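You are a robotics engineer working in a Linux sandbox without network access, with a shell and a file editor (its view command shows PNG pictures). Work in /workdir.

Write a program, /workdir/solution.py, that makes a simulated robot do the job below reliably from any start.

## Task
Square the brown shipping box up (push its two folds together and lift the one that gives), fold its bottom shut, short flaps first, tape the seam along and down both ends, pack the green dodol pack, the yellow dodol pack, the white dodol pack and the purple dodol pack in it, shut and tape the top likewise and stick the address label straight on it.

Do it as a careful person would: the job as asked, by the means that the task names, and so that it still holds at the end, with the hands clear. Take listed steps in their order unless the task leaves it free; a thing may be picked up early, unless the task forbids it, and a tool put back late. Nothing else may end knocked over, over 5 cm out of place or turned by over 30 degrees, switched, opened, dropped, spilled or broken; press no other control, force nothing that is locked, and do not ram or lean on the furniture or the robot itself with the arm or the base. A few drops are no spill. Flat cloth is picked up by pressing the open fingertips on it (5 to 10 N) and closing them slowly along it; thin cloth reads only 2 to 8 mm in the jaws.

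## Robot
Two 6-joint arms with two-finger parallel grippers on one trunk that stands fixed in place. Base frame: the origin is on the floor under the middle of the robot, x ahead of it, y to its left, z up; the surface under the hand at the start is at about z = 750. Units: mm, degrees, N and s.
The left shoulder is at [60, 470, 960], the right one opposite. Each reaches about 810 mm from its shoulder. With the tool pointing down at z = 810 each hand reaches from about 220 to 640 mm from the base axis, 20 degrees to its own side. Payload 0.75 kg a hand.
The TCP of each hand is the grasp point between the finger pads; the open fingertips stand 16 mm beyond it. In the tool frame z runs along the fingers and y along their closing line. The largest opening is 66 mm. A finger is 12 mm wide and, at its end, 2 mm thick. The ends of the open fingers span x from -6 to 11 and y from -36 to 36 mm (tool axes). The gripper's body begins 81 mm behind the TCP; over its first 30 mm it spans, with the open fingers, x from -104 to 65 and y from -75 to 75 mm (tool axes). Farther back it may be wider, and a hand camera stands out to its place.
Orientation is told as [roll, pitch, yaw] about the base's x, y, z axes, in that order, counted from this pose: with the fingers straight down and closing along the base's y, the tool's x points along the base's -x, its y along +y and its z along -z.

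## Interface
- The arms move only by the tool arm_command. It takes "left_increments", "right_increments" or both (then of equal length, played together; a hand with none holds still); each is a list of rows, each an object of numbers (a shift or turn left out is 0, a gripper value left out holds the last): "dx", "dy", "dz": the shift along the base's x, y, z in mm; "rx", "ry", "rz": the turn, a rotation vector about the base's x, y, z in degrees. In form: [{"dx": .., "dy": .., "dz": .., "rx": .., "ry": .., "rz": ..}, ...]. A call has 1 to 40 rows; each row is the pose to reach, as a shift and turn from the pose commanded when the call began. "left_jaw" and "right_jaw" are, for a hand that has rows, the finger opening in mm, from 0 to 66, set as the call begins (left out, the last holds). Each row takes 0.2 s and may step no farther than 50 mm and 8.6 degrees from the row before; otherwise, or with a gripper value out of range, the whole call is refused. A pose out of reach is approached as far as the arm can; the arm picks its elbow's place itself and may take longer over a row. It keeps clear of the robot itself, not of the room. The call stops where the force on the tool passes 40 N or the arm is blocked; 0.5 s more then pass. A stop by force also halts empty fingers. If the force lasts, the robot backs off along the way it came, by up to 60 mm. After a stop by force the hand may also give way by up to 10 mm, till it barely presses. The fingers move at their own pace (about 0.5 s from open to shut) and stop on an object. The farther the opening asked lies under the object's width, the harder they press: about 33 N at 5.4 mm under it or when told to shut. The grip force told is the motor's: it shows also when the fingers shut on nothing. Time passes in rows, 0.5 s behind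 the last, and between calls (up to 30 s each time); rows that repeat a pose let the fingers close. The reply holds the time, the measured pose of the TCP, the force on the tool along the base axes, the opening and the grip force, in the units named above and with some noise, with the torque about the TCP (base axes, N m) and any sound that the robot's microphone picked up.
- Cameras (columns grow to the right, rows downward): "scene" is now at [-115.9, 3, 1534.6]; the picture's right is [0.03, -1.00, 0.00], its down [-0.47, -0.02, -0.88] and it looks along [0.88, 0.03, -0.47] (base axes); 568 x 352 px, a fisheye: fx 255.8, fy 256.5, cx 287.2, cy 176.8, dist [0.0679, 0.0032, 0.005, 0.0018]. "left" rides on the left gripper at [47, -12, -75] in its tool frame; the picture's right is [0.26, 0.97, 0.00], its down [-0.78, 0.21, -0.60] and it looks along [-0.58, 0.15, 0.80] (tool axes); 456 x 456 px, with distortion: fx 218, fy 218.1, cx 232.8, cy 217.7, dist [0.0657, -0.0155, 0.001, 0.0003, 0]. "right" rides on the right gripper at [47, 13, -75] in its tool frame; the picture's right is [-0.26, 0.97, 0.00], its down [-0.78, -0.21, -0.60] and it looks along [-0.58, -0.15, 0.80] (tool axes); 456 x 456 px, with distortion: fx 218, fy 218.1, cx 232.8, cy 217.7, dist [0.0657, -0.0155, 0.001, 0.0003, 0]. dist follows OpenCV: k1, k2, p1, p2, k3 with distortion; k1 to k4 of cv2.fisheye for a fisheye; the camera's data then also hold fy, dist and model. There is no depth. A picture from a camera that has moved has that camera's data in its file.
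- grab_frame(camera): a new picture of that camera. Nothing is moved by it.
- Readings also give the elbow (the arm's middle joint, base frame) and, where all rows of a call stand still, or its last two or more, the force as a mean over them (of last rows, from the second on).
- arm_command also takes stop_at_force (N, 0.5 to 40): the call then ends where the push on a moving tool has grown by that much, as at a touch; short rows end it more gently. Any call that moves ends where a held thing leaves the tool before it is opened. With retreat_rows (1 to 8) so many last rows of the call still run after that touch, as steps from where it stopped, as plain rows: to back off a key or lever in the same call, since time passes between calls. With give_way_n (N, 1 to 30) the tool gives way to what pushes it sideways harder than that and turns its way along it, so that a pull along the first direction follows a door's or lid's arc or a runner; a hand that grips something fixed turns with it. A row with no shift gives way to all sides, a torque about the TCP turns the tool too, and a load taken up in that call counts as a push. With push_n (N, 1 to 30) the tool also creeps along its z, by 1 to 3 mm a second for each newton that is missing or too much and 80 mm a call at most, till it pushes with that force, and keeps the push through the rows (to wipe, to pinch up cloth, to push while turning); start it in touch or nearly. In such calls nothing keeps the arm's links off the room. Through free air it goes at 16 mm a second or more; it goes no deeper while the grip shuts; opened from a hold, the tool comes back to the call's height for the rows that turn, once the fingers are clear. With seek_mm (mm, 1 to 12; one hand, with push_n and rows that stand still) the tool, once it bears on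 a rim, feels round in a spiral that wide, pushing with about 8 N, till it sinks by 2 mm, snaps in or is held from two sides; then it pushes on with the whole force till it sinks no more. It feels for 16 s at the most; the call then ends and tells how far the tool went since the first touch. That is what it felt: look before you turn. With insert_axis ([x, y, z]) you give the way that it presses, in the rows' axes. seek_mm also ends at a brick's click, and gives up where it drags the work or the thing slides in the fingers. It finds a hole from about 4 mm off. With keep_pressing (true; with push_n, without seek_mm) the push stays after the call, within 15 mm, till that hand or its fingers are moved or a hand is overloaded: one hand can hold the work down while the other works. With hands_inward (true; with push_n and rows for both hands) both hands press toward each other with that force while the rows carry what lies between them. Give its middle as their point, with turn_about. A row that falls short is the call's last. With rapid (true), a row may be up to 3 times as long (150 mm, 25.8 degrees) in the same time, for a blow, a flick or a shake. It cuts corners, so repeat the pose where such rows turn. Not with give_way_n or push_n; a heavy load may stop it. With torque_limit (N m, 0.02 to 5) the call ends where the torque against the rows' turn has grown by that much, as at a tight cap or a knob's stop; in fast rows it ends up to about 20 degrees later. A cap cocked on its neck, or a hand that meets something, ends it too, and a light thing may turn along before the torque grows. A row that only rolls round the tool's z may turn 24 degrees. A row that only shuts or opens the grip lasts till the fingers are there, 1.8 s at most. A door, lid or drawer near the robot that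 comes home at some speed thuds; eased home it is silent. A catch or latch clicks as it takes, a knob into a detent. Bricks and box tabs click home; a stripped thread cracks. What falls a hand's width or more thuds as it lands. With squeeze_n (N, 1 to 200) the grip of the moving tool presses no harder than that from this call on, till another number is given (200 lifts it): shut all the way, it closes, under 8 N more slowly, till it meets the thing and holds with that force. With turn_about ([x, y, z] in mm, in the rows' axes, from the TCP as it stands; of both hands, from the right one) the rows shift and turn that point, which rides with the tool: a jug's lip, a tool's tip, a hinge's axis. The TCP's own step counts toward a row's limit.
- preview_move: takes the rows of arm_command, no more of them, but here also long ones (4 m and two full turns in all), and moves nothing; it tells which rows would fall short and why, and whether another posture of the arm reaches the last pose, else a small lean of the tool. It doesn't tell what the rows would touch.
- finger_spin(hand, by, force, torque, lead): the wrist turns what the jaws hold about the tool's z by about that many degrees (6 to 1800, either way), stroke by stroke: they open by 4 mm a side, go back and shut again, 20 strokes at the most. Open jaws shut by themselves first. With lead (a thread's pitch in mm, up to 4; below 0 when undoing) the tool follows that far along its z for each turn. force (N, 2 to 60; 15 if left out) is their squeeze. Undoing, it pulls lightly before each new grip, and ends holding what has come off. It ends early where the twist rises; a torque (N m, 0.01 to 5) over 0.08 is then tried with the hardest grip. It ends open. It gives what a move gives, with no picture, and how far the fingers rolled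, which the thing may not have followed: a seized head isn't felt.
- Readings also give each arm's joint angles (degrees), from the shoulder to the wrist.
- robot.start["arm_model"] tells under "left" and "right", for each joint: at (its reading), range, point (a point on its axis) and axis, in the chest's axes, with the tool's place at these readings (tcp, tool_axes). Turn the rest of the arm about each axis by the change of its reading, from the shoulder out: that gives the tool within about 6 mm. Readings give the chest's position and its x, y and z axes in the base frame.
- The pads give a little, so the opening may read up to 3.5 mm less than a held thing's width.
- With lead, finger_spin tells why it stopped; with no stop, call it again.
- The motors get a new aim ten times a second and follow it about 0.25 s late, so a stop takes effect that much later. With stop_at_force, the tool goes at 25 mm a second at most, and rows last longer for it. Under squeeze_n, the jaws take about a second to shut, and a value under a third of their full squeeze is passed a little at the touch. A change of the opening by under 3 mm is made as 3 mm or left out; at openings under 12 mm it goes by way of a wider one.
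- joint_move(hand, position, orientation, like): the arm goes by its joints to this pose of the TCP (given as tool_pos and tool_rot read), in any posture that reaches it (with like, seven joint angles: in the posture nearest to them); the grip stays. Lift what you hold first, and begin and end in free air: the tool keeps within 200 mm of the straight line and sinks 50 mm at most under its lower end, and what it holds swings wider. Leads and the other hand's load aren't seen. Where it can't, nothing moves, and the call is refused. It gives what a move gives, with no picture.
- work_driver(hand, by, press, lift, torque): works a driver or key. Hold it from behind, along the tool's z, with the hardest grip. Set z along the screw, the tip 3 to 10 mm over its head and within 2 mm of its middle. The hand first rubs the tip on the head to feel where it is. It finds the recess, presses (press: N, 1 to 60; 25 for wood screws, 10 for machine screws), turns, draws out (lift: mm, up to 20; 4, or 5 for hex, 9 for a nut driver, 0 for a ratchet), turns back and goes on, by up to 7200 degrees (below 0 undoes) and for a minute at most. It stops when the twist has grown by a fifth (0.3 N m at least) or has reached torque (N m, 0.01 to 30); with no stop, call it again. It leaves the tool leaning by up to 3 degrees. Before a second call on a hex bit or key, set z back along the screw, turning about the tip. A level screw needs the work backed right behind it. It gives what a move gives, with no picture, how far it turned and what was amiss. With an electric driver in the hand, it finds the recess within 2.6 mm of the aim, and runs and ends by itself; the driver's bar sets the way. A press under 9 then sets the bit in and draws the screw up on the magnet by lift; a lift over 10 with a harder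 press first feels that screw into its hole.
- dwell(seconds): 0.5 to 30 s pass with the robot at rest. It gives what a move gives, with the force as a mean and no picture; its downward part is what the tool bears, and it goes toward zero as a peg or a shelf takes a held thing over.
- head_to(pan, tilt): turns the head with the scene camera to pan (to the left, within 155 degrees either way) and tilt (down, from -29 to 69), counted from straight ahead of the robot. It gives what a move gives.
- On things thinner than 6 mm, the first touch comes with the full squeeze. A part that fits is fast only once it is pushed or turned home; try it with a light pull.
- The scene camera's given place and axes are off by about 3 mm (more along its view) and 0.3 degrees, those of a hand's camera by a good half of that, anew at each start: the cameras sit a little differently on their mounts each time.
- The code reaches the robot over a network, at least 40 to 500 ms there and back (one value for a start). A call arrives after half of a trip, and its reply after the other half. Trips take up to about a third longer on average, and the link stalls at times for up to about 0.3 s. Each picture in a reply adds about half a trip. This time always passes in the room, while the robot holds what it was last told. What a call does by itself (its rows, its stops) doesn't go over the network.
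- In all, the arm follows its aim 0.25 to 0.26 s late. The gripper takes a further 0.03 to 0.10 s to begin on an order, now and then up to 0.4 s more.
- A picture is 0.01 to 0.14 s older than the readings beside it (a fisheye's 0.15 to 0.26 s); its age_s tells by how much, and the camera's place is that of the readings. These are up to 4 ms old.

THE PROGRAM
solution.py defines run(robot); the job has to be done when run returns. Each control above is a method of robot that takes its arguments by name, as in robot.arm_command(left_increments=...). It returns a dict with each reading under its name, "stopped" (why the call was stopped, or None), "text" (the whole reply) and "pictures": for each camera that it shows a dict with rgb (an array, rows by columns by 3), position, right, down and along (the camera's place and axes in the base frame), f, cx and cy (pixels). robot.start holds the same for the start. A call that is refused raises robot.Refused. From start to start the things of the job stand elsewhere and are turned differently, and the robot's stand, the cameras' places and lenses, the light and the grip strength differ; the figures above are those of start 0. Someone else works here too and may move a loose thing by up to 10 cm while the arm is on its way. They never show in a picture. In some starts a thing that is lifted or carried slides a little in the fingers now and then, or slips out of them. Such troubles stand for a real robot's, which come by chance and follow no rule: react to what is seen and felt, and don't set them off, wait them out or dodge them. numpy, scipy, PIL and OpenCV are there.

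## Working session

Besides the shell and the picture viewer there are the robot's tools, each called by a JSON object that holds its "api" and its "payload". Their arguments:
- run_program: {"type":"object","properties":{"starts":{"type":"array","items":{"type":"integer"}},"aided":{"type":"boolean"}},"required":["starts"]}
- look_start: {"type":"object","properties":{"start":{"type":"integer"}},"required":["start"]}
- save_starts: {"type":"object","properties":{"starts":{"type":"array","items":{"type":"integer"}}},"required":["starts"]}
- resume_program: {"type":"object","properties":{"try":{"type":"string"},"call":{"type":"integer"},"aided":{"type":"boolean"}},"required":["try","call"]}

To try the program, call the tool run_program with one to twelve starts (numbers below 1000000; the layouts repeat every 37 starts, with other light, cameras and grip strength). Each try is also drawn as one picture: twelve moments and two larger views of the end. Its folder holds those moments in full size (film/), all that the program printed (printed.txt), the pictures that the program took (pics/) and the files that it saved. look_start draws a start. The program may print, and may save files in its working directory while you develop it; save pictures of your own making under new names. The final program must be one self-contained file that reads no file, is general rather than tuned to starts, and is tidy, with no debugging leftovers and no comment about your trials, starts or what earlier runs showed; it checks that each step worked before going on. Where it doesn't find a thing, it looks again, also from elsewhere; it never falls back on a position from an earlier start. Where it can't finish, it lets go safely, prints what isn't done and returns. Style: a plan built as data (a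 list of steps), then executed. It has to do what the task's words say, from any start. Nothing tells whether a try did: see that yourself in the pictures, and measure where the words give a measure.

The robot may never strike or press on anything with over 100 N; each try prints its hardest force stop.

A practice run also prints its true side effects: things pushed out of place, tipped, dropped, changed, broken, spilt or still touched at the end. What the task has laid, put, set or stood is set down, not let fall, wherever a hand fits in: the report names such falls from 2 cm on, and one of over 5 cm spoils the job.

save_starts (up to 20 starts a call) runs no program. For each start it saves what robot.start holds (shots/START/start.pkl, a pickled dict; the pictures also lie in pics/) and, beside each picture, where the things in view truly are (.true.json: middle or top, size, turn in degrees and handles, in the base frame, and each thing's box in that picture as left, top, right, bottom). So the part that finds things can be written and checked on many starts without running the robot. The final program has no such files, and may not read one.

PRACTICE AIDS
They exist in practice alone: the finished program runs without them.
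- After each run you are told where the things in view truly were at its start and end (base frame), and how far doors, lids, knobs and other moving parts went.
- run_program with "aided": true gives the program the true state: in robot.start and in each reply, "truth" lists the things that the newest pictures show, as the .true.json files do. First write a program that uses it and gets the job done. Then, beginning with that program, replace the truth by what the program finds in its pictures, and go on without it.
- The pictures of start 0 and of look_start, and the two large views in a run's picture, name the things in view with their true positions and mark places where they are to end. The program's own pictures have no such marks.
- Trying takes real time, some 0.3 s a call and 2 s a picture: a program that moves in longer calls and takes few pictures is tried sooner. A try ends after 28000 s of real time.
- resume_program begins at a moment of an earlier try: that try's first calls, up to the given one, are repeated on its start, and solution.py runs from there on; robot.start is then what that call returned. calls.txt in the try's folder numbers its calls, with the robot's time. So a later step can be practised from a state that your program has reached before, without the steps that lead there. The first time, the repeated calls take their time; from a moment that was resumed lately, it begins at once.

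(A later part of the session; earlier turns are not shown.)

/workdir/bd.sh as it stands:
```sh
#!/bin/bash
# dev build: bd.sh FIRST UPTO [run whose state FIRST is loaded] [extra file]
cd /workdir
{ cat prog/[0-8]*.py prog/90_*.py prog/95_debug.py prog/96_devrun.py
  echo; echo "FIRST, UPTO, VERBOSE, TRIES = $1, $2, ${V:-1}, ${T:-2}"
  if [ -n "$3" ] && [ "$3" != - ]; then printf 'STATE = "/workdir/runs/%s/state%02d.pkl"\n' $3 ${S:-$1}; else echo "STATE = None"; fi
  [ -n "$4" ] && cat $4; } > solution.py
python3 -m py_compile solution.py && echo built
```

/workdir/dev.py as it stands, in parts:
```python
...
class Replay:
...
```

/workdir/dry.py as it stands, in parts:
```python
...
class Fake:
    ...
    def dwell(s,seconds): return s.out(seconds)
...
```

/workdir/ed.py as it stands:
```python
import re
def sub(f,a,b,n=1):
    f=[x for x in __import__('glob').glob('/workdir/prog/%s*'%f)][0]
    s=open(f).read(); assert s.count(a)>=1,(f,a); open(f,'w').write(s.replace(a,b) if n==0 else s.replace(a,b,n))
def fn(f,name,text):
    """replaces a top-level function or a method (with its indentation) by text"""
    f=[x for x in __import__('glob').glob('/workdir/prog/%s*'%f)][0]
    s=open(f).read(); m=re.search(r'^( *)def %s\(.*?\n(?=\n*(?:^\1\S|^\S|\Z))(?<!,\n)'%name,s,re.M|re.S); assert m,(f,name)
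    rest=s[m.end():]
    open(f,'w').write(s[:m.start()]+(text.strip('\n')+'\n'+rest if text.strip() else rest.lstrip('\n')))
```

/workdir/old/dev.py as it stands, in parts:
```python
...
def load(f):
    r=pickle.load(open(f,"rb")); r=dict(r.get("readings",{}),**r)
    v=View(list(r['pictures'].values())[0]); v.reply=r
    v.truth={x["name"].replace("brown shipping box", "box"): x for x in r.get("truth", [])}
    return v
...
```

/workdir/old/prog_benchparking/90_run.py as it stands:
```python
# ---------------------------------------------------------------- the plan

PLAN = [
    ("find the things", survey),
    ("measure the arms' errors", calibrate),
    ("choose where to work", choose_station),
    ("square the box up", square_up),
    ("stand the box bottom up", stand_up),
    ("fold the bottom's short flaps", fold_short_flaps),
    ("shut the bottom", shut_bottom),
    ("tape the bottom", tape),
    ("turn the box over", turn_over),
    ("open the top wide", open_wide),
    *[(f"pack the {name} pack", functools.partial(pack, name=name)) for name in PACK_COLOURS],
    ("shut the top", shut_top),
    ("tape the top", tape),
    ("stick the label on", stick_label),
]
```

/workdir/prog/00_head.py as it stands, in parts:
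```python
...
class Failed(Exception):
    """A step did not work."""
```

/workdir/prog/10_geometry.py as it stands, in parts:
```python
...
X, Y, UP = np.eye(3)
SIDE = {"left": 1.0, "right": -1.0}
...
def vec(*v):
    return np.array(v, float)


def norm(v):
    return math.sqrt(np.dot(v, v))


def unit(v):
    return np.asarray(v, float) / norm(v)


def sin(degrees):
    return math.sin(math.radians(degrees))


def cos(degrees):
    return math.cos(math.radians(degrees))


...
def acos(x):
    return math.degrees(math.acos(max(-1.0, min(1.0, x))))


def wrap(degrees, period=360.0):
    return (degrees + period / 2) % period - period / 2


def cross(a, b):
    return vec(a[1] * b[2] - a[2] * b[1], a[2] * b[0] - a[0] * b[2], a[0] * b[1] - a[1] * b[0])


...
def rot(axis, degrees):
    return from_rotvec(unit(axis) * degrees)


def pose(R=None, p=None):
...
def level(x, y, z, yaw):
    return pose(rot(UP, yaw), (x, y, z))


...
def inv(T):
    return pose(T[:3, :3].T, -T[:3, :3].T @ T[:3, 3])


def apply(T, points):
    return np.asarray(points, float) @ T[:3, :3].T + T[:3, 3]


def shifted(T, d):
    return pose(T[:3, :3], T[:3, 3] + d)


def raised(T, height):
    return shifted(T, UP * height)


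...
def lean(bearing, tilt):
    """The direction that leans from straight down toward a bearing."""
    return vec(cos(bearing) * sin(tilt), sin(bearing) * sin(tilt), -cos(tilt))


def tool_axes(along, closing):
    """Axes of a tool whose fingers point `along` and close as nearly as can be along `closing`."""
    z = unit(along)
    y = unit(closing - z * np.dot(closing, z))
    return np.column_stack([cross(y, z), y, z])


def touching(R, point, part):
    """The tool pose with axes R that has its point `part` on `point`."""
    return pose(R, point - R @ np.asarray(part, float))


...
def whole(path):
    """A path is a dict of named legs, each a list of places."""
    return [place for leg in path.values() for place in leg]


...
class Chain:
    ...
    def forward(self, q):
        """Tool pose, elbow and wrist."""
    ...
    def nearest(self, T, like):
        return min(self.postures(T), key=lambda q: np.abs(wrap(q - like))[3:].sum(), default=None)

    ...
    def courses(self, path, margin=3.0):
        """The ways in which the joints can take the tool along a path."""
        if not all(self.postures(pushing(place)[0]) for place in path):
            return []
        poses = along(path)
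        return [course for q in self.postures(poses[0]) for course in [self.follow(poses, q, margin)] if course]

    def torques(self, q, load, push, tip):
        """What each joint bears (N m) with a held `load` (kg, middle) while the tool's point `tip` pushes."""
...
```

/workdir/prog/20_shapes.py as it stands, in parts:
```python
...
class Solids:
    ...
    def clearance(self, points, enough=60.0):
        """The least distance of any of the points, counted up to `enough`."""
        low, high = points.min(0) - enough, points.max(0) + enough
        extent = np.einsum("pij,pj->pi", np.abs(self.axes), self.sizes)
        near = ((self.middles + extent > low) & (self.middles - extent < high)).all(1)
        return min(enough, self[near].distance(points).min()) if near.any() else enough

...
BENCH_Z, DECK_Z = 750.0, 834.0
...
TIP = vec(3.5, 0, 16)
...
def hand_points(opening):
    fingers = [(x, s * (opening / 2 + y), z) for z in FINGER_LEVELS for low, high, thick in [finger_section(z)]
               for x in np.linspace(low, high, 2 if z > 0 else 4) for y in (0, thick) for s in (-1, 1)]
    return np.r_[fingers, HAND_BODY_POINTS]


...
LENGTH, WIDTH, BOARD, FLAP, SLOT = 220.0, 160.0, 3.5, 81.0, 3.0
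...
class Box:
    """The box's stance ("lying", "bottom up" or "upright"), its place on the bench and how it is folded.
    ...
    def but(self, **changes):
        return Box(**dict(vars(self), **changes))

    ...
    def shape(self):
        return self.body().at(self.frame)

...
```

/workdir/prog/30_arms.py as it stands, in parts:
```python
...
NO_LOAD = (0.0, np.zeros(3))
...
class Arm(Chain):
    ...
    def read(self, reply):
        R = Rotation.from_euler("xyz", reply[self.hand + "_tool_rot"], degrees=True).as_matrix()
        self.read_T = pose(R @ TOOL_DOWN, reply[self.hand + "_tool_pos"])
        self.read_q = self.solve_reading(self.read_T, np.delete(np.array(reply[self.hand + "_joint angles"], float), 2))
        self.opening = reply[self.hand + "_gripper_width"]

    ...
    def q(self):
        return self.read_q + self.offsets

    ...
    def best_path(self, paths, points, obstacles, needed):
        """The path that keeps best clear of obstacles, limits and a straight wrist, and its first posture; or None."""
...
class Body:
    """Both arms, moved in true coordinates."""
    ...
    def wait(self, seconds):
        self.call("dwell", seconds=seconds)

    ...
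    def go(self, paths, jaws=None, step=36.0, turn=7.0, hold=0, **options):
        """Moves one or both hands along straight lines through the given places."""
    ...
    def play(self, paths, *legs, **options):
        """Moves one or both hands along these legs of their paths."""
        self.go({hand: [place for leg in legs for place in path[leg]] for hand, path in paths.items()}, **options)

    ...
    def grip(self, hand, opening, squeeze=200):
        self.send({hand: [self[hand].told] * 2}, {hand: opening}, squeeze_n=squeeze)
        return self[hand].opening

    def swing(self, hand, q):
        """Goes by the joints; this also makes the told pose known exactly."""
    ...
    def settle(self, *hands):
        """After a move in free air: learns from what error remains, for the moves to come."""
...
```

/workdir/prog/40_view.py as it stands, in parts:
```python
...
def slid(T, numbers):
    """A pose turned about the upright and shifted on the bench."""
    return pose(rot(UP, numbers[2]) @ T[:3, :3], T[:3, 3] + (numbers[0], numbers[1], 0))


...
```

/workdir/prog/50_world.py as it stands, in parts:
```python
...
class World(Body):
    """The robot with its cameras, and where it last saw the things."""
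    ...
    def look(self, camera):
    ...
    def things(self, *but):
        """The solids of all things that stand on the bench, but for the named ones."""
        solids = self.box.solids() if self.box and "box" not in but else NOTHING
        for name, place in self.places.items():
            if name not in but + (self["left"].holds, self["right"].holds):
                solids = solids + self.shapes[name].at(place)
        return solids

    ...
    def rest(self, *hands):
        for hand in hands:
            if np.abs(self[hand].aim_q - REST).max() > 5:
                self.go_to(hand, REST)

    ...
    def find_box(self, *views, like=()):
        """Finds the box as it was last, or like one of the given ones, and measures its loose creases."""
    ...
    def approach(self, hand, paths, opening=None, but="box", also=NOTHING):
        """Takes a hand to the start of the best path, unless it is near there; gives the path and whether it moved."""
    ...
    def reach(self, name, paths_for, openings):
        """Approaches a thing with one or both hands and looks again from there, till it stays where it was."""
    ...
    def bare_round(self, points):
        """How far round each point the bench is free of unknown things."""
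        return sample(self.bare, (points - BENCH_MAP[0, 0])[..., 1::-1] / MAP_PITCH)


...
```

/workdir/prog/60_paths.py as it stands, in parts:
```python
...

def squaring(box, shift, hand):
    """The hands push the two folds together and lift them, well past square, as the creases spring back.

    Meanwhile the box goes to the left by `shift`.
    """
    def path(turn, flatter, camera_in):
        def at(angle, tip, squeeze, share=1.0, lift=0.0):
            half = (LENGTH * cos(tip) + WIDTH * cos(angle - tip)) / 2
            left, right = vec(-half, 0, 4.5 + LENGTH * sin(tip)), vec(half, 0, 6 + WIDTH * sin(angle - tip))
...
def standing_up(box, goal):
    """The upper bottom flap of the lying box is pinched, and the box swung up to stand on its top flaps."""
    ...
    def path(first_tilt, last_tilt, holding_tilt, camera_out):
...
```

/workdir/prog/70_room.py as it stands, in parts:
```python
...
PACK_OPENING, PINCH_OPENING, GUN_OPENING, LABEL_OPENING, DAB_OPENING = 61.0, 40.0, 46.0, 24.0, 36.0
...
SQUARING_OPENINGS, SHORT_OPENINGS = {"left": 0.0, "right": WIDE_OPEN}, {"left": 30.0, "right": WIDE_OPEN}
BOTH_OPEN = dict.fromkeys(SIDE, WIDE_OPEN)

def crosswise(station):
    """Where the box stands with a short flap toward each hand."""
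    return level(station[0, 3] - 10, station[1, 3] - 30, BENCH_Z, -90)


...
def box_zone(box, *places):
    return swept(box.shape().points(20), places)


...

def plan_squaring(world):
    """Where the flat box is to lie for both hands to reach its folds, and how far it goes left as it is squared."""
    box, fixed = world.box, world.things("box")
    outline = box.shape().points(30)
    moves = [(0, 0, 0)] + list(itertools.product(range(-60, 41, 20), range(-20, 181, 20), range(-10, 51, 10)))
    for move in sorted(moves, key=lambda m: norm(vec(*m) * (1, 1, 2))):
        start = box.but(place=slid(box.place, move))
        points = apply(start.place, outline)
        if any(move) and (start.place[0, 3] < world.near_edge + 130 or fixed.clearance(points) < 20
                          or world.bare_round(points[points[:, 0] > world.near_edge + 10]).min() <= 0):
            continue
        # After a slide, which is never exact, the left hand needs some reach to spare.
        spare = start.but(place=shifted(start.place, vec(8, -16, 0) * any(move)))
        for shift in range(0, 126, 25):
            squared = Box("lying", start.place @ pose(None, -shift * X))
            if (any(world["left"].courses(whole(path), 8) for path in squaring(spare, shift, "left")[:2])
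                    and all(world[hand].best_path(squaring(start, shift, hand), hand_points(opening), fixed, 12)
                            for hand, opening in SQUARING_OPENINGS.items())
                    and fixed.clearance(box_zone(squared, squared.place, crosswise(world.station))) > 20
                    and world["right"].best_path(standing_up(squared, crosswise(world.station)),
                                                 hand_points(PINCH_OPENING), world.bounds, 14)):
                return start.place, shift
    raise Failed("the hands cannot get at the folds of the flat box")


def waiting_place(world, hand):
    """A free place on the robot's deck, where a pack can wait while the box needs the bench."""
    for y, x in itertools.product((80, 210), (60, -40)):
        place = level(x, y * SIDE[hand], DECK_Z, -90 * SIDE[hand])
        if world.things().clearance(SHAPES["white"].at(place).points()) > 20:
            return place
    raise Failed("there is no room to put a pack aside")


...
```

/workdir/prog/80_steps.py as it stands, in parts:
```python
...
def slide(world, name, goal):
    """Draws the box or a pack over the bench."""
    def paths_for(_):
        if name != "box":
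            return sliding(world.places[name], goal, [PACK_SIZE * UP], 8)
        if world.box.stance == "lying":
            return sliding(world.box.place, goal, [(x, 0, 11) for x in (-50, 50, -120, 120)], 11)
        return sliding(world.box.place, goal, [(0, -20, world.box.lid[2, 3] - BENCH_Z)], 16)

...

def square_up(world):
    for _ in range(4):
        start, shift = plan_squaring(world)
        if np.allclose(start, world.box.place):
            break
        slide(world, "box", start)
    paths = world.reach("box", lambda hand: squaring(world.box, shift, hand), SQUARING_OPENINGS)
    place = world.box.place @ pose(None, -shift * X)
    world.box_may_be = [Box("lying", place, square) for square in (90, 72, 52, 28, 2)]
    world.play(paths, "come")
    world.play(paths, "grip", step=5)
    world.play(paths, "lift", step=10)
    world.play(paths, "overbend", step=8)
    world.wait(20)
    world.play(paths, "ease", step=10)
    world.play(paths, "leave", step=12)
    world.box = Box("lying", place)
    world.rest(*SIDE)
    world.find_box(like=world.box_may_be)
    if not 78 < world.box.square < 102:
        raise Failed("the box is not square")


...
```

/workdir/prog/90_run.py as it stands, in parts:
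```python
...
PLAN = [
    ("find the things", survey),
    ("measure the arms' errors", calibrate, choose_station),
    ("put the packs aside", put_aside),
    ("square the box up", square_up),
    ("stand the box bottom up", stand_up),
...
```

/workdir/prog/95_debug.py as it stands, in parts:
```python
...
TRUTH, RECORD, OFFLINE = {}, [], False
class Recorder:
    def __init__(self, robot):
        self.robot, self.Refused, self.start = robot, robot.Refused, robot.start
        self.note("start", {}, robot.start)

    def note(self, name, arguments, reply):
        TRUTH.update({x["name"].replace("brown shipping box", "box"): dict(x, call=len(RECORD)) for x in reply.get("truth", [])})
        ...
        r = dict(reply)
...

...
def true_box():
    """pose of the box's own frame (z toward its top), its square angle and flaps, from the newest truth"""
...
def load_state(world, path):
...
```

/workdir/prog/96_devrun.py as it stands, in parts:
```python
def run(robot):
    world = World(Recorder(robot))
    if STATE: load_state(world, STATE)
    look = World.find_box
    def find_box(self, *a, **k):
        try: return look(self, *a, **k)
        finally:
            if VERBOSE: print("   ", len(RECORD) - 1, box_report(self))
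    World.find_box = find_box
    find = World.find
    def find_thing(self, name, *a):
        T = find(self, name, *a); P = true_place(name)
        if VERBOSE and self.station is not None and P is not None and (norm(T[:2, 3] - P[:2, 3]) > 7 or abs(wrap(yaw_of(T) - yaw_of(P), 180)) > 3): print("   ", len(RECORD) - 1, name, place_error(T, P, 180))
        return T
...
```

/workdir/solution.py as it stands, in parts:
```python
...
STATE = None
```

```bash
cd /workdir; cat > exp/o1.py <<'E'

def before(world):
    for h in SIDE: world.swing(h, world[h].q)
    world.box.place = level(410, -28, BENCH_Z, -87)
    def sq():
        world.look("scene"); t = true_box()
        return t[1] if t else -1
    def rel(h, part): return apply(inv(world.box.place) @ world[h].T, part)
    def trial(tag, lt, lz, rt, rz, forces=(10, 18), lifts=(0, 12, 30)):
        P = world.box.place
        RL = tool_axes(lean(0, lt), -lean(0, 90)); RR = tool_axes(lean(180, rt), -lean(180, 90))
        pl = pr = vec(3.5, -2, 16)
        def L(x, z, f=0, d=0): return P @ touching(RL, vec(-190 + x, 0, z), pl), P[:3, :3] @ vec(f, 0, -d)
        def R(x, z, f=0, lift=0):
            a = math.degrees(math.asin(lift / 380))
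            return P @ touching(RR, vec(-190 + (380 - x) * cos(a), 0, z + lift), pr), P[:3, :3] @ vec(-f * cos(a), 0, -f * sin(a))
        world.grip("right", 0)
        for h, T in (("left", L(-14, 50)[0]), ("right", R(-14, 50)[0])):
            world.approach(h, [dict(a=[T, raised(T, -45)])])
        world.go({"left": [L(-14, 15)], "right": [R(-14, 15)]}); world.settle(*SIDE)
        world.go({"left": [L(-12, lz)], "right": [R(-12, rz)]}, step=4)
        world.go({"left": [L(0, lz, 0, 2)], "right": [R(0, rz)]}, step=4)
        for f in forces:
            for lift in lifts:
                world.go({"left": [L(0, lz, f, 3)], "right": [R(0, rz, f, lift)]}, step=4)
                s = sq(); t = true_box()
                print(tag, f, lift, "sq", s, "L", rel("left", pl), "R", rel("right", pr), "F", world.reply["left_wrist_force"], world.reply["right_wrist_force"], "tilt %.1f" % acos(abs(t[0][2, 1])) if t else "", len(RECORD) - 1)
                if s > 5:
                    world.look("left"); world.look("right"); return True
            world.go({"left": [L(0, lz, f, 3)], "right": [R(0, rz, f, 0)]}, step=4)
        world.look("left"); world.look("right")
        world.go({"left": [L(0, lz), L(-14, lz), L(-14, 50)], "right": [R(0, rz), R(-14, rz), R(-14, 50)]}, step=8)
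        world.find_box(world.look("scene"))
    for tag, *c in (("a", 32, 2, 32, 9), ("b", 32, 2, 32, 7), ("c", 32, 2, 32, 11), ("d", 45, 3, 45, 9)):
        if trial(tag, *c): break
E
S=3 ./bd.sh 3 3 063_start20 exp/o1.py
```

```text
built
```

{"api": "resume_program", "payload": {"try": "063_start20", "call": 128, "aided": true}}

```text
start 20: the program crashed; ended at 416 s after 0 calls; force stops 0; side effects: order soursop is still touched; order ginger is still touched; order coconut is still touched; order yam is still touched; picture: runs/064_start20/film.png
truly, at the start (base frame, mm): brown shipping box middle [432.0, -9.0, 752.0], turned -85.0 degrees; green dodol pack middle [311.0, 299.0, 768.0], turned 112.0 degrees; brown shipping box inside top [390.0, -13.0, 833.0], turned -85.0 degrees; yellow dodol pack middle [347.0, 173.0, 768.0], turned 86.0 degrees; white dodol pack middle [416.0, 288.0, 768.0], turned -13.0 degrees; purple dodol pack middle [472.0, 182.0, 768.0], turned -49.0 degrees; address label middle [576.0, 194.0, 825.0], turned -87.0 degrees; brown shipping box left bottom flap middle [344.0, 14.0, 758.0], turned to 0.0 degrees (shut 90.0, open 0.0); brown shipping box front bottom flap middle [343.0, -16.0, 752.0], turned to 0.0 degrees (shut 90.0, open 0.0); brown shipping box left wall middle [429.0, 21.0, 758.0], turned to 2.0 degrees (shut 90.0, open 0.0); brown shipping box back bottom flap middle [356.0, -176.0, 761.0], turned to 0.0 degrees (shut 90.0, open 0.0); brown shipping box back wall middle [444.0, -169.0, 761.0], turned to 178.0 degrees (shut 90.0, open 0.0); brown shipping box left top flap middle [514.0, 27.0, 758.0], turned to 0.0 degrees (shut 90.0, open 0.0); brown shipping box front top flap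 middle [520.0, -2.0, 752.0], turned to 0.0 degrees (shut 90.0, open 0.0); brown shipping box back top flap middle [533.0, -162.0, 761.0], turned to 0.0 degrees (shut 90.0, open 0.0); label feeder middle [614.0, 195.0, 787.0], turned -87.0 degrees
truly, at the end (base frame, mm): brown shipping box middle [405.0, 47.0, 752.0], turned -87.0 degrees; green dodol pack middle [59.0, 78.0, 851.0], turned 90.0 degrees; brown shipping box inside top [363.0, 45.0, 833.0], turned -87.0 degrees; yellow dodol pack middle [-41.0, 78.0, 851.0], turned 90.0 degrees; white dodol pack middle [57.0, 208.0, 851.0], turned -90.0 degrees; purple dodol pack middle [-40.0, 208.0, 851.0], turned -90.0 degrees; address label middle [576.0, 194.0, 825.0], turned -87.0 degrees; brown shipping box left wall middle [403.0, 77.0, 758.0], turned to 2.0 degrees (shut 90.0, open 0.0); brown shipping box left top flap middle [488.0, 82.0, 758.0], turned to 0.0 degrees (shut 90.0, open 0.0); brown shipping box left bottom flap middle [319.0, 73.0, 758.0], turned to 0.0 degrees (shut 90.0, open 0.0); red tape gun middle [496.0, -370.0, 779.0], turned 23.0 degrees; brown shipping box back wall middle [413.0, -113.0, 761.0], turned to 178.0 degrees (shut 90.0, open 0.0); brown shipping box right top flap middle [500.0, -138.0, 755.0], turned to -0.0 degrees (shut 90.0, open 0.0); brown shipping box right bottom flap middle [330.0, -147.0, 755.0], turned to -0.0 degrees (shut 90.0, open 0.0); brown shipping box front top flap middle [494.0, 52.0, 752.0], turned to 0.0 degrees (shut 90.0, open 0.0); brown shipping box front bottom flap middle [316.0, 42.0, 752.0], turned to 0.0 degrees (shut 90.0, open 0.0)
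truly, parts that move: brown shipping box left bottom flap turns from 90 (shut) to 0 (open) degrees: 0 at the start, 0 to 0 on the way, 0 at the end; brown shipping box front bottom flap turns from 90 (shut) to 0 (open) degrees: 0 at the start, 0 to 0 on the way, 0 at the end; brown shipping box left wall turns from 90 (shut) to 0 (open) degrees: 2 at the start, 2 to 2 on the way, 2 at the end; brown shipping box back bottom flap turns from 90 (shut) to 0 (open) degrees: 0 at the start, 0 to 0 on the way, 0 at the end; brown shipping box back wall turns from 90 (shut) to 0 (open) degrees: 178 at the start, 178 to 178 on the way, 178 at the end; brown shipping box left top flap turns from 90 (shut) to 0 (open) degrees: 0 at the start, 0 to 0 on the way, 0 at the end; brown shipping box front top flap turns from 90 (shut) to 0 (open) degrees: 0 at the start, 0 to 0 on the way, 0 at the end; brown shipping box back top flap turns from 90 (shut) to 0 (open) degrees: 0 at the start, 0 to 0 on the way, 0 at the end
Traceback (most recent call last):
  File "solution.py", line 2203, in run
    world = World(Recorder(robot))
  File "solution.py", line 995, in __init__
    self.in_tool = {hand: inv(self[hand].read_T) @ start[hand].T for hand in SIDE}
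                                                   ~~~~~^^^^^^
KeyError: 'left'
```

```bash
cd /workdir; python3 - <<'E'
from ed import *
sub('95','''        self.note("start", {}, robot.start)
''','''        if len(robot.start.get("pictures", {})) < 3:
            self.start = dict(robot.start, pictures=pickle.load(open("/workdir/shots/0/start.pkl", "rb"))["pictures"])
            if "left_tool_pos" not in self.start: self.start = dict(robot.dwell(seconds=0.5), pictures=self.start["pictures"])
        self.note("start", {}, self.start)
''')
sub('96','''    if STATE: load_state(world, STATE)
''','''    if STATE:
        load_state(world, STATE)
        for arm in world.arms.values(): arm.read(world.reply)
''')
E
S=3 ./bd.sh 3 3 063_start20 exp/o1.py
```

```text
built
```

{"api": "resume_program", "payload": {"try": "063_start20", "call": 128, "aided": true}}

```text
start 20: the program ran to its end; ended at 432 s after 13 calls; force stops 0; side effects: order is still touched; order right is still touched; order back is still touched; order soursop is still touched; order ginger is still touched; order coconut is still touched; picture: runs/065_start20/film.png
truly, at the start (base frame, mm): brown shipping box middle [432.0, -9.0, 752.0], turned -85.0 degrees; green dodol pack middle [311.0, 299.0, 768.0], turned 112.0 degrees; brown shipping box inside top [390.0, -13.0, 833.0], turned -85.0 degrees; yellow dodol pack middle [347.0, 173.0, 768.0], turned 86.0 degrees; white dodol pack middle [416.0, 288.0, 768.0], turned -13.0 degrees; purple dodol pack middle [472.0, 182.0, 768.0], turned -49.0 degrees; address label middle [576.0, 194.0, 825.0], turned -87.0 degrees; brown shipping box left bottom flap middle [344.0, 14.0, 758.0], turned to 0.0 degrees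 (shut 90.0, open 0.0); brown shipping box front bottom flap middle [343.0, -16.0, 752.0], turned to 0.0 degrees (shut 90.0, open 0.0); brown shipping box left wall middle [429.0, 21.0, 758.0], turned to 2.0 degrees (shut 90.0, open 0.0); brown shipping box back bottom flap middle [356.0, -176.0, 761.0], turned to 0.0 degrees (shut 90.0, open 0.0); brown shipping box back wall middle [444.0, -169.0, 761.0], turned to 178.0 degrees (shut 90.0, open 0.0); brown shipping box left top flap middle [514.0, 27.0, 758.0], turned to 0.0 degrees (shut 90.0, open 0.0); brown shipping box front top flap middle [520.0, -2.0, 752.0], turned to 0.0 degrees (shut 90.0, open 0.0); brown shipping box back top flap middle [533.0, -162.0, 761.0], turned to 0.0 degrees (shut 90.0, open 0.0); label feeder middle [614.0, 195.0, 787.0], turned -87.0 degrees
truly, at the end (base frame, mm): brown shipping box middle [405.0, 49.0, 752.0], turned -87.0 degrees; green dodol pack middle [59.0, 78.0, 851.0], turned 90.0 degrees; brown shipping box inside top [362.0, 47.0, 834.0], turned -87.0 degrees; yellow dodol pack middle [-41.0, 78.0, 851.0], turned 90.0 degrees; white dodol pack middle [57.0, 208.0, 851.0], turned -90.0 degrees; purple dodol pack middle [-40.0, 208.0, 851.0], turned -90.0 degrees; address label middle [576.0, 194.0, 825.0], turned -87.0 degrees; brown shipping box left wall middle [403.0, 80.0, 764.0], turned to 5.9 degrees (shut 90.0, open 0.0); brown shipping box right wall middle [413.0, -141.0, 760.0], turned to 5.9 degrees (shut 90.0, open 0.0); brown shipping box back wall middle [412.0, -110.0, 772.0], turned to 174.1 degrees (shut 90.0, open 0.0); brown shipping box left top flap middle [488.0, 84.0, 764.0], turned to 0.0 degrees (shut 90.0, open 0.0); brown shipping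 box left bottom flap middle [318.0, 76.0, 764.0], turned to 0.0 degrees (shut 90.0, open 0.0); brown shipping box right top flap middle [498.0, -136.0, 760.0], turned to -0.0 degrees (shut 90.0, open 0.0); brown shipping box back bottom flap middle [323.0, -114.0, 772.0], turned to 0.0 degrees (shut 90.0, open 0.0); brown shipping box front bottom flap middle [316.0, 45.0, 752.0], turned to 0.1 degrees (shut 90.0, open 0.0); brown shipping box back top flap middle [501.0, -106.0, 772.0], turned to 0.0 degrees (shut 90.0, open 0.0)
truly, parts that move: brown shipping box left bottom flap turns from 90 (shut) to 0 (open) degrees: 0 at the start, 0 to 0 on the way, 0 at the end; brown shipping box front bottom flap turns from 90 (shut) to 0 (open) degrees: 0 at the start, 0 to 0.1 on the way, 0.1 at the end; brown shipping box left wall turns from 90 (shut) to 0 (open) degrees: 2 at the start, 2 to 5.9 on the way, 5.9 at the end; brown shipping box back bottom flap turns from 90 (shut) to 0 (open) degrees: 0 at the start, 0 to 0 on the way, 0 at the end; brown shipping box back wall turns from 90 (shut) to 0 (open) degrees: 178 at the start, 174.1 to 178 on the way, 174.1 at the end; brown shipping box left top flap turns from 90 (shut) to 0 (open) degrees: 0 at the start, 0 to 0 on the way, 0 at the end; brown shipping box front top flap turns from 90 (shut) to 0 (open) degrees: 0 at the start, 0 to 0 on the way, 0 at the end; brown shipping box back top flap turns from 90 (shut) to 0 (open) degrees: 0 at the start, 0 to 0 on the way, 0 at the end
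a 10 0 sq 2.0 L [-190.4   -0.8    1. ] R [185.6  -0.7   9. ] F [-1.1, 28.1, 13.7] [-3.6, -26.2, 8.8] tilt 0.1 9
a 10 12 sq 5.900000000000006 L [-189.5   -1.1    1.2] R [185.   -2.4  20. ] F [-0.8, 26.5, 10.8] [8.7, -19.8, -6.9] tilt 0.1 11
```

```bash
cd /workdir
cat > exp/o2.py <<'E'

def before(world):
    for h in SIDE: world.swing(h, world[h].q)
    world.box.place = level(410, -28, BENCH_Z, -87)
    def sq():
        world.look("scene"); t = true_box()
        return t[1] if t else -1
    def rel(h, part): return apply(inv(world.box.place) @ world[h].T, part)
    def trial(tag, lt, lz, rt, cin, forces=(5, 10, 16), lifts=(8, 25)):
        P = world.box.place
        RL = tool_axes(lean(0, lt), -lean(0, 90)); RR = tool_axes(lean(180, rt), Y if cin else -Y)
        pl = vec(3.5, -2, 16); pr = vec(14.5 if cin else -9, 0, 5); rz = 12
        def L(x, z, f=0, d=0): return P @ touching(RL, vec(-190 + x, 0, z), pl), P[:3, :3] @ vec(f, 0, -d)
        def R(x, z, f=0, lift=0):
            a = math.degrees(math.asin(lift / 380))
            return P @ touching(RR, vec(-190 + (380 - x) * cos(a), 0, z + lift), pr), P[:3, :3] @ vec(-f * cos(a), 0, -f * sin(a))
        for h, T in (("left", L(-14, 50)[0]), ("right", R(-14, 50)[0])):
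            world.approach(h, [dict(a=[T, raised(T, -30)])])
        world.go({"left": [L(-14, 15)], "right": [R(-14, 25)]}); world.settle(*SIDE)
        world.go({"left": [L(-12, lz)], "right": [R(-12, rz)]}, step=4)
        world.go({"left": [L(0, lz, 0, 2)], "right": [R(0, rz)]}, step=4)
        for f in forces:
            for lift in lifts:
                world.go({"left": [L(0, lz, f, 3)], "right": [R(0, rz, f, lift)]}, step=4)
                s = sq(); t = true_box()
                print(tag, f, lift, "sq", s, "L", rel("left", pl), "R", rel("right", pr), "F", world.reply["left_wrist_force"], world.reply["right_wrist_force"], "tilt %.1f" % acos(abs(t[0][2, 1])) if t else "", len(RECORD) - 1)
                if s > 3:
                    world.look("left"); world.look("right"); return True
            world.go({"left": [L(0, lz, f, 3)], "right": [R(0, rz, f, 0)]}, step=4)
        world.look("left"); world.look("right")
        world.go({"left": [L(0, lz), L(-14, lz), L(-14, 50)], "right": [R(0, rz), R(-14, rz), R(-14, 50)]}, step=8)
        world.find_box(world.look("scene"))
    for tag, *c in (("a", 32, 2, 12, True), ("b", 45, 3, 12, True), ("c", 32, 2, 25, True)):
        if trial(tag, *c): break
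E
S=3 ./bd.sh 3 3 063_start20 exp/o2.py
```

```text
built
```

{"api": "resume_program", "payload": {"try": "063_start20", "call": 128, "aided": true}}

```text
start 20: the program ran to its end; ended at 436 s after 19 calls; force stops 1, the hardest at 40 N; side effects: order is still touched; order right is still touched; order soursop is still touched; order ginger is still touched; order coconut is still touched; order yam is still touched; picture: runs/066_start20/film.png
truly, at the start (base frame, mm): brown shipping box middle [432.0, -9.0, 752.0], turned -85.0 degrees; green dodol pack middle [311.0, 299.0, 768.0], turned 112.0 degrees; brown shipping box inside top [390.0, -13.0, 833.0], turned -85.0 degrees; yellow dodol pack middle [347.0, 173.0, 768.0], turned 86.0 degrees; white dodol pack middle [416.0, 288.0, 768.0], turned -13.0 degrees; purple dodol pack middle [472.0, 182.0, 768.0], turned -49.0 degrees; address label middle [576.0, 194.0, 825.0], turned -87.0 degrees; brown shipping box left bottom flap middle [344.0, 14.0, 758.0], turned to 0.0 degrees (shut 90.0, open 0.0); brown shipping box front bottom flap middle [343.0, -16.0, 752.0], turned to 0.0 degrees (shut 90.0, open 0.0); brown shipping box left wall middle [429.0, 21.0, 758.0], turned to 2.0 degrees (shut 90.0, open 0.0); brown shipping box back bottom flap middle [356.0, -176.0, 761.0], turned to 0.0 degrees (shut 90.0, open 0.0); brown shipping box back wall middle [444.0, -169.0, 761.0], turned to 178.0 degrees (shut 90.0, open 0.0); brown shipping box left top flap middle [514.0, 27.0, 758.0], turned to 0.0 degrees (shut 90.0, open 0.0); brown shipping box front top flap middle [520.0, -2.0, 752.0], turned to 0.0 degrees (shut 90.0, open 0.0); brown shipping box back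 top flap middle [533.0, -162.0, 761.0], turned to 0.0 degrees (shut 90.0, open 0.0); label feeder middle [614.0, 195.0, 787.0], turned -87.0 degrees
truly, at the end (base frame, mm): brown shipping box middle [403.0, 47.0, 752.0], turned -87.0 degrees; green dodol pack middle [59.0, 78.0, 851.0], turned 90.0 degrees; brown shipping box inside top [361.0, 44.0, 834.0], turned -87.0 degrees; yellow dodol pack middle [-41.0, 78.0, 851.0], turned 90.0 degrees; white dodol pack middle [57.0, 208.0, 851.0], turned -90.0 degrees; purple dodol pack middle [-40.0, 208.0, 851.0], turned -90.0 degrees; address label middle [576.0, 194.0, 825.0], turned -87.0 degrees; brown shipping box left wall middle [401.0, 77.0, 759.0], turned to 2.0 degrees (shut 90.0, open 0.0); brown shipping box left top flap middle [486.0, 81.0, 758.0], turned to 0.0 degrees (shut 90.0, open 0.0); brown shipping box back wall middle [411.0, -113.0, 761.0], turned to 178.0 degrees (shut 90.0, open 0.0); brown shipping box left bottom flap middle [317.0, 72.0, 759.0], turned to 0.0 degrees (shut 90.0, open 0.0); brown shipping box front top flap middle [492.0, 51.0, 752.0], turned to 0.1 degrees (shut 90.0, open 0.0); brown shipping box front bottom flap middle [314.0, 42.0, 752.0], turned to 0.0 degrees (shut 90.0, open 0.0); brown shipping box back bottom flap middle [323.0, -118.0, 761.0], turned to 0.0 degrees (shut 90.0, open 0.0); brown shipping box back top flap middle [500.0, -108.0, 761.0], turned to 0.0 degrees (shut 90.0, open 0.0); red tape gun middle [496.0, -370.0, 779.0], turned 23.0 degrees
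truly, parts that move: brown shipping box left bottom flap turns from 90 (shut) to 0 (open) degrees: 0 at the start, 0 to 0 on the way, 0 at the end; brown shipping box front bottom flap turns from 90 (shut) to 0 (open) degrees: 0 at the start, 0 to 0 on the way, 0 at the end; brown shipping box left wall turns from 90 (shut) to 0 (open) degrees: 2 at the start, 2 to 2 on the way, 2 at the end; brown shipping box back bottom flap turns from 90 (shut) to 0 (open) degrees: 0 at the start, 0 to 0 on the way, 0 at the end; brown shipping box back wall turns from 90 (shut) to 0 (open) degrees: 178 at the start, 178 to 178 on the way, 178 at the end; brown shipping box left top flap turns from 90 (shut) to 0 (open) degrees: 0 at the start, 0 to 0 on the way, 0 at the end; brown shipping box front top flap turns from 90 (shut) to 0 (open) degrees: 0 at the start, 0 to 0.1 on the way, 0.1 at the end; brown shipping box back top flap turns from 90 (shut) to 0 (open) degrees: 0 at the start, 0 to 0 on the way, 0 at the end
a 5 8 sq 2.0 L [-188.6   -3.2    1.2] R [184.6  -1.6  20.2] F [-7.0, 14.6, 8.1] [7.5, -6.5, -7.6] tilt 0.8 8
a 5 25 sq 2.0 L [-188.    -3.7    1.1] R [184.8  -3.1  36.3] F [-5.6, 13.9, 7.2] [0.4, -9.1, -8.5] tilt 3.1 10
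a 10 8 sq 2.0 L [-188.    -3.5    0.9] R [185.4  -2.1  18.8] F [-5.3, 27.6, 13.3] [10.8, -15.1, -7.9] tilt 0.7 13
a 10 25 sq 2.0 L [-187.4   -3.8    1.1] R [185.5  -3.4  36.2] F [-3.1, 25.8, 10.6] [2.4, -20.0, -6.8] tilt 3.1 15
Traceback (most recent call last):
  File "solution.py", line 2228, in run
    if "before" in globals(): before(world)
                              ~~~~~~^^^^^^^
  File "solution.py", line 2281, in before
    if trial(tag, *c): break
       ~~~~~^^^^^^^^^
  File "solution.py", line 2271, in trial
    world.go({"left": [L(0, lz, f, 3)], "right": [R(0, rz, f, lift)]}, step=4)
    ~~~~~~~~^^^^^^^^^^^^^^^^^^^^^^^^^^^^^^^^^^^^^^^^^^^^^^^^^^^^^^^^^^^^^^^^^^
  File "solution.py", line 648, in go
    self.send({h: [self[h].order(q, push) for q, (_, push) in zip(solved[h], rows[h])] for h in rows},
    ~~~~~~~~~^^^^^^^^^^^^^^^^^^^^^^^^^^^^^^^^^^^^^^^^^^^^^^^^^^^^^^^^^^^^^^^^^^^^^^^^^^^^^^^^^^^^^^^^^
  File "solution.py", line 638, in send
    raise Failed(f"a move was stopped: {stopped}")
<run_path>.Failed: a move was stopped: stopped in row 3 (left hand): the force on the tool passed its limit at 40 N (the readings are from after the stop); the commanded pose is now the measured one
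```

```bash
cd /workdir; cat > exp/k1.py <<'E'
import sys; sys.path.insert(0,'/workdir')
import dev
from dev import *
exec(compile(open('/workdir/prog/90_run.py').read(),'90_run.py','exec'),vars(dev))
DATA=[]
call=Body.call
def hooked(self,name,**a):
    r=call(self,name,**a)
    if not r and name in('arm_command','dwell'):
        for h in SIDE:
            arm=self[h]; tq=arm.nominal.nearest(arm.told,arm.read_q)
            if tq is None: continue
            T,elbow,wrist=arm.nominal.forward(arm.read_q); s=arm.sign; q=arm.read_q; sh=arm.nominal.shoulder
            pitch,fa=rot(UP,s*q[0])[:,1],unit(wrist-elbow)
            ax=np.array([s*UP,pitch,pitch,s*fa,rot(fa,s*q[3])@pitch,s*T[:3,2]]); o=np.array([sh,sh,elbow,wrist,wrist,wrist])
            F=np.array(self.reply[h+'_wrist_force']); M=np.array(self.reply[h+'_torque'])
            tau=(ax*(np.cross((T[:3,3]-o)/1000,F)+M)).sum(1)
            DATA.append(np.r_[SIDE[h],wrap(tq-q),tau,arm.torques(q,NO_LOAD,np.zeros(3),TIP)])
    return r
Body.call=hooked
for run in sys.argv[1:]:
    w=World(Replay(run))
    try:
        for task,*acts in dev.PLAN[:6]:
            for a in acts: a(w)
    except Exception as e: print(run,'end',type(e),str(e)[:80],len(DATA))
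D=np.array(DATA); np.save('v/k1.npy',D)
np.set_printoptions(precision=3)
for j in range(6):
    A=np.c_[-D[:,7+j],-D[:,13+j],np.ones(len(D))]; 
    c=np.linalg.lstsq(A,D[:,1+j],rcond=None)[0]; print(j,'deg/Nm reading, gravity, const',c,'rms',np.std(A@c-D[:,1+j]).round(3),'range',D[:,7+j].min().round(2),D[:,7+j].max().round(2))
E
time python3 exp/k1.py 063_start19 063_start20
```

```text
063_start19 end <class 'dev.Failed'> the short flaps do not go down 222
063_start20 end <class 'dev.Failed'> a move was stopped: stopped in row 18 (right hand): the force on the tool passed 398
0 deg/Nm reading, gravity, const [ 0.167  0.    -0.011] rms 0.204 range -4.06 2.81
1 deg/Nm reading, gravity, const [ 0.328 -0.015 -0.839] rms 0.613 range -16.73 4.74
2 deg/Nm reading, gravity, const [ 0.135  0.049 -0.129] rms 0.25 range -8.19 5.06
3 deg/Nm reading, gravity, const [0.427 0.88  0.041] rms 0.263 range -1.56 2.53
4 deg/Nm reading, gravity, const [ 0.008  0.159 -0.022] rms 0.26 range -3.33 4.26
5 deg/Nm reading, gravity, const [ 2.527  1.924 -0.051] rms 0.298 range -0.71 0.51
real	1m0.713s
user	1m1.071s
sys	0m0.902s
```

```bash
cd /workdir; python3 - <<'E'
import numpy as np,cv2
D=np.load('v/k1.npy'); ims=[]
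for j in range(6):
    im=np.full((300,400,3),255,np.uint8); x=-D[:,7+j]; y=D[:,1+j]; sx=180/np.abs(x).max(); sy=140/np.abs(y).max()
    cv2.line(im,(200,0),(200,300),(200,200,200)); cv2.line(im,(0,150),(400,150),(200,200,200))
    for a,b,s in zip(x,y,D[:,0]): cv2.circle(im,(int(200+a*sx),int(150-b*sy)),1,(0,0,255) if s>0 else (255,0,0),-1)
    cv2.putText(im,'j%d x%.1fNm y%.1fdeg'%(j,np.abs(x).max(),np.abs(y).max()),(2,14),0,0.5,(0,0,0)); ims.append(im)
cv2.imwrite('v/a.png',np.vstack([np.hstack(ims[:3]),np.hstack(ims[3:])]))
E
```

```text
(no output)
```

View /workdir/v/a.png

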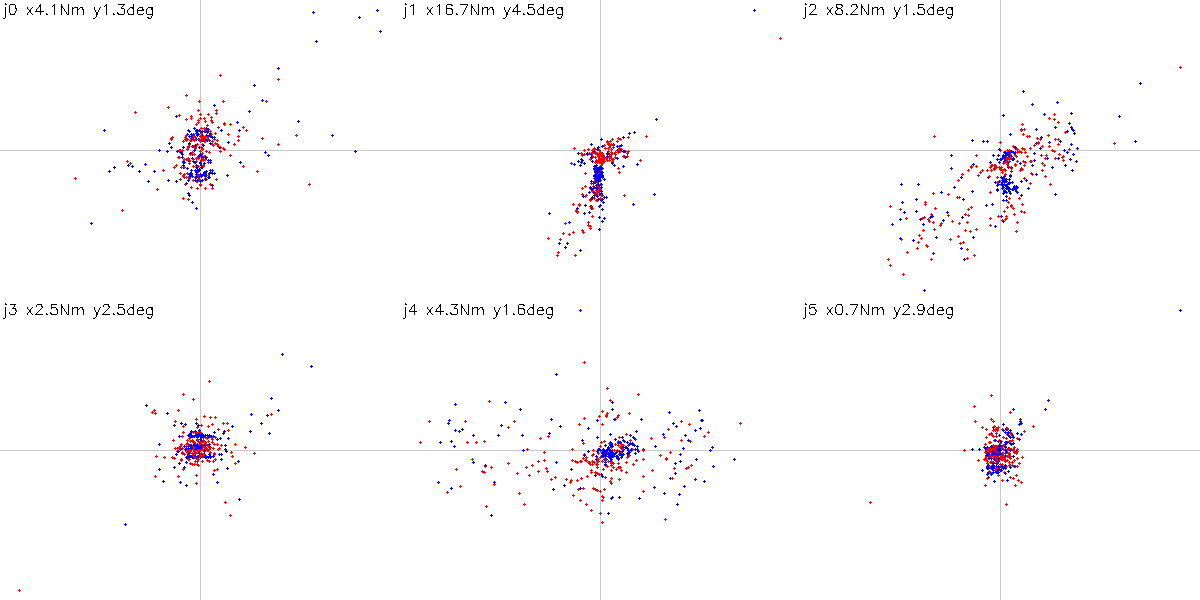

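```bash
cd /workdir
python3 - <<'E'
from ed import *
fn('60','squaring','''
def folds(angle, tip):
    """The left and the right fold of the lying box that is opened by `angle` and has its left fold tipped up."""
    half = (LENGTH * cos(tip) + WIDTH * cos(angle - tip)) / 2
    return vec(-half, 0, BOARD + LENGTH * sin(tip)), vec(half, 0, BOARD + WIDTH * sin(angle - tip))


def loosening(box, hand, opening):
    """A fingertip pushes on each fold of the flat box, and the right fold, which gives, is lifted.

    Only a push at the height of the creases has leverage; `opening` sets that height for the finger off the bench.
    """
    s = SIDE[hand]

    def path(turn, side):
        def at(angle, force=0.0, off=0.0, down=0.0, lift=0.0):
            left, right = folds(angle, 0)
            inward = s * unit(right - left)
            fold = (left if s > 0 else right) - X * (left[0] + (LENGTH + WIDTH) / 2)
            if angle < 3 or s > 0:
                fold[2] = (opening + 4) * sin(32)
            R = tool_axes(lean(90 - 90 * s + turn, 32), -side * lean(90 - 90 * s + turn, 90))
            T = touching(R, fold - s * off * X + lift * UP, TIP - side * (opening / 2 + 2) * Y)
            return box.place @ T, box.place[:3, :3] @ (force * inward - (down + 2 * (force > 0 < s)) * UP)

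        lift = [at(angle, np.interp(angle, (10, 35), (9, 4))) for angle in (6, 12, 20, 30, 40, 48)]
        return dict(come=[at(2, off=14, lift=50), at(2, off=14, lift=12)],
                    push=[at(2, off=12), at(2, off=10, down=2), at(2, down=2), at(2, 9, down=1)], lift=lift,
                    lower=lift[::-1] + [at(2, 4), at(2), at(2, off=14, lift=5), at(2, off=14, lift=50)],
                    leave=[at(40, 2), at(30), at(24, off=12), at(24, off=25, lift=50)])

    return [path(turn, side) for turn in (0, -15, 15) for side in (1, -1)]


def squaring(box, shift, depth, hand):
    """The hands push the two folds together and lift them till `depth`, well past square, as the creases spring back.

    Meanwhile the box goes to the left by `shift`.
    """
    def path(turn, flatter, camera_in):
        def at(angle, tip, squeeze, share=1.0, lift=0.0):
            left, right = folds(angle, tip)
            slack = (unit(right - left) if squeeze >= 0 else X) * (min(angle / 23, 3) - squeeze)
            if hand == "left":
                tilt = np.interp(angle, (0, 70, 112, 140), (30, 45, 45, 38 + flatter))
                T = touching(tool_axes(lean(turn, tilt), -lean(turn, 90)), left + UP - slack, (3, -3, 12))
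            else:
                tilt = np.interp(angle, (0, 70, 112, 140), (12, -3, -3, 20)) + flatter + 6 * (not camera_in)
                T = touching(tool_axes(lean(180, tilt), Y if camera_in else -Y), right + 2.5 * UP + slack,
                             (14.5 if camera_in else -9, 0, 5))
            return box.place @ shifted(T, (-share * shift, 0, lift))

        start = box.square
        overbend = [at(angle, angle - 86, 8) for angle in np.linspace(112, depth, 5)]
        return dict(come=[at(start, 0, -12, 0, 60), at(start, 0, -12, 0, 15)],
                    grip=[at(start, 0, -12, 0), at(start, 0, 8, 0)],
                    lift=[at(start + t * (112 - start), 26 * t, 8, t) for t in np.linspace(0, 1, 13)[1:]],
                    overbend=overbend, ease=overbend[::-1] + [at(102, 13, 4), at(94, 4, 0)],
                    leave=[at(94, 2, -20), at(94, 2, -25, lift=60)])

    if hand == "left":
        return [path(turn, flatter, True) for turn in (0, -15, 15) for flatter in (0, 12)]
    return [path(0, flatter, camera_in) for camera_in in (True, False) for flatter in (0, 12)]
''')
fn('70','plan_squaring','''
def plan_squaring(world):
    """Where the lying box is to be for both hands to reach its folds, and how far it goes left as it is squared."""
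    box, fixed = world.box, world.things("box")
    outline, goal = box.shape().points(30), crosswise(world.station)
    moves = [(0, 0, 0)] + list(itertools.product(range(-60, 41, 20), range(-20, 241, 20), range(-10, 51, 10)))
    for move in sorted(moves, key=lambda m: norm(vec(*m) * (1, 1, 2))):
        start = box.but(place=slid(box.place, move))
        points = apply(start.place, outline)
        if any(move) and (start.place[0, 3] < world.near_edge + 130 or fixed.clearance(points) < 20
                          or world.bare_round(points[points[:, 0] > world.near_edge + 10]).min() <= 0):
            continue
        # A slide is never exact, so a new place needs room and reach to spare.
        spare = 12 * any(move)

        def possible(hand, paths_for, opening, obstacles=fixed):
            farther = start.but(place=shifted(start.place, spare * unit(start.place[:3, 3] - world[hand].shoulder) * (1, 1, 0)))
            return (any(world[hand].courses(whole(path), 5) for path in paths_for(farther))
                    and world[hand].best_path(paths_for(start), hand_points(opening), obstacles, 8 + spare))

        if box.square < LOOSE and not all(possible(hand, lambda b: loosening(b, hand, opening), opening)
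                                          for hand, opening in LOOSENING_OPENINGS[0].items()):
            continue
        for shift in range(0, 126, 25):
            squared = Box("lying", start.place @ pose(None, -shift * X))
            if (all(possible(hand, lambda b: squaring(b, shift, DEPTHS[0], hand), opening)
                    for hand, opening in SQUARING_OPENINGS.items())
                    and fixed.clearance(box_zone(squared, squared.place, goal)) > 12 + spare
                    and world["right"].best_path(standing_up(squared, goal), hand_points(PINCH_OPENING), world.bounds,
                                                 10 + spare)):
                return start.place, shift
    raise Failed("the hands cannot get at the folds of the box")
''')
sub('70','''BOTH_OPEN = ''','''LOOSENING_OPENINGS = [{"left": 0.0, "right": opening} for opening in (13.0, 17.0, 10.0, 15.0)]
LOOSE, SQUARE, DEPTHS = 12.0, 88.0, (146, 152, 156)
BOTH_OPEN = ''')
fn('80','square_up','''
def lay_out(world):
    """Slides the lying box to where it can be squared up; gives the shift that it needs meanwhile."""
    for _ in range(4):
        start, shift = plan_squaring(world)
        if np.allclose(start, world.box.place):
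            return shift
        slide(world, "box", start)
    raise Failed("the box does not stay where it is put")


def loosen(world):
    for openings in LOOSENING_OPENINGS:
        if world.box.square < LOOSE:
            lay_out(world)
            paths = world.reach("box", lambda hand: loosening(world.box, hand, openings[hand]), openings)
            world.box_may_be = [world.box.but(square=square) for square in (25, 42, 2)]
            world.play(paths, "come")
            world.play(paths, "push", step=4)
            world.play(paths, "lift", step=6)
            gave = norm(apply(world["left"].T, TIP) - apply(world["right"].T, TIP)) < LENGTH + WIDTH - 2
            world.wait(8 if gave else 1)
            world.play(paths, "leave" if gave else "lower", step=8)
            world.rest(*SIDE)
            world.find_box(like=world.box_may_be)
    if world.box.square < LOOSE:
        raise Failed("neither fold gives")


def square_up(world):
    for depth in DEPTHS:
        shift = lay_out(world)
        paths = world.reach("box", lambda hand: squaring(world.box, shift, depth, hand), SQUARING_OPENINGS)
        place = world.box.place @ pose(None, -shift * X)
        world.box_may_be = [Box("lying", place, square) for square in (90, 72, 52, 28, 2)]
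        world.play(paths, "come")
        world.play(paths, "grip", step=5)
        world.play(paths, "lift", step=10)
        world.play(paths, "overbend", step=8)
        world.wait(25)
        world.play(paths, "ease", step=10)
        world.play(paths, "leave", step=12)
        world.box = Box("lying", place)
        world.rest(*SIDE)
        if world.find_box(like=world.box_may_be).square > SQUARE:
            return
    raise Failed("the box does not stay square")
''')
sub('90','("square the box up", square_up)','("square the box up", loosen, square_up)')
E
time python3 dry.py -5 20 19 26 0 6 36
```

```text
20 st 385,-40 l:g>60,80,-90 l:y>-40,80,-90 l:w>60,210,-90 l:p>-40,210,-90 slide box 438,-89,-85>458,-69,-65 sq 427,-1,-65 t300 cpu5
19 st 385,-40 l:y>60,80,-90 l:w>-40,80,-90 l:p>60,210,-90 slide green 579,98,-106>529,121,-106 l:g>-40,210,-90 slide box 473,-186,-72>453,-166,-52 sq 453,-166,-52 t333 cpu5
26 st 385,-40 l:g>60,80,-90 l:y>-40,80,-90 l:p>60,210,-90 l:w>-40,210,-90 slide box 440,-177,-90>440,-157,-60 sq 440,-157,-60 t302 cpu8
0 st 385,-40 l:g>60,80,-90 l:y>-40,80,-90 l:w>60,210,-90 l:p>-40,210,-90 slide box 422,-262,-73>422,-182,-73 sq 414,-158,-73 t296 cpu6
6 st 385,-40 l:g>60,80,-90 l:y>-40,80,-90 l:w>60,210,-90 l:p>-40,210,-90 slide box 456,-292,-121>416,-232,-101 sq 421,-207,-101 t300 cpu3
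36 st 355,-65 l:g>60,80,-90 l:y>-40,80,-90 l:w>60,210,-90 l:p>-40,210,-90 slide box 482,-318,-105>442,-238,-65 sq 442,-238,-65 t300 cpu4
real	0m31.294s
user	0m31.393s
sys	0m0.079s
```

```bash
cd /workdir; grep -h "^[0-9] " runs/063_start19/printed.txt; ./bd.sh 3 6 063_start20
```

```text
0 find the things call 6 t 14 
1 measure the arms' errors call 50 t 188 
2 put the packs aside call 109 t 339 
3 square the box up call 133 t 432 
4 stand the box bottom up call 146 t 463 
built
```

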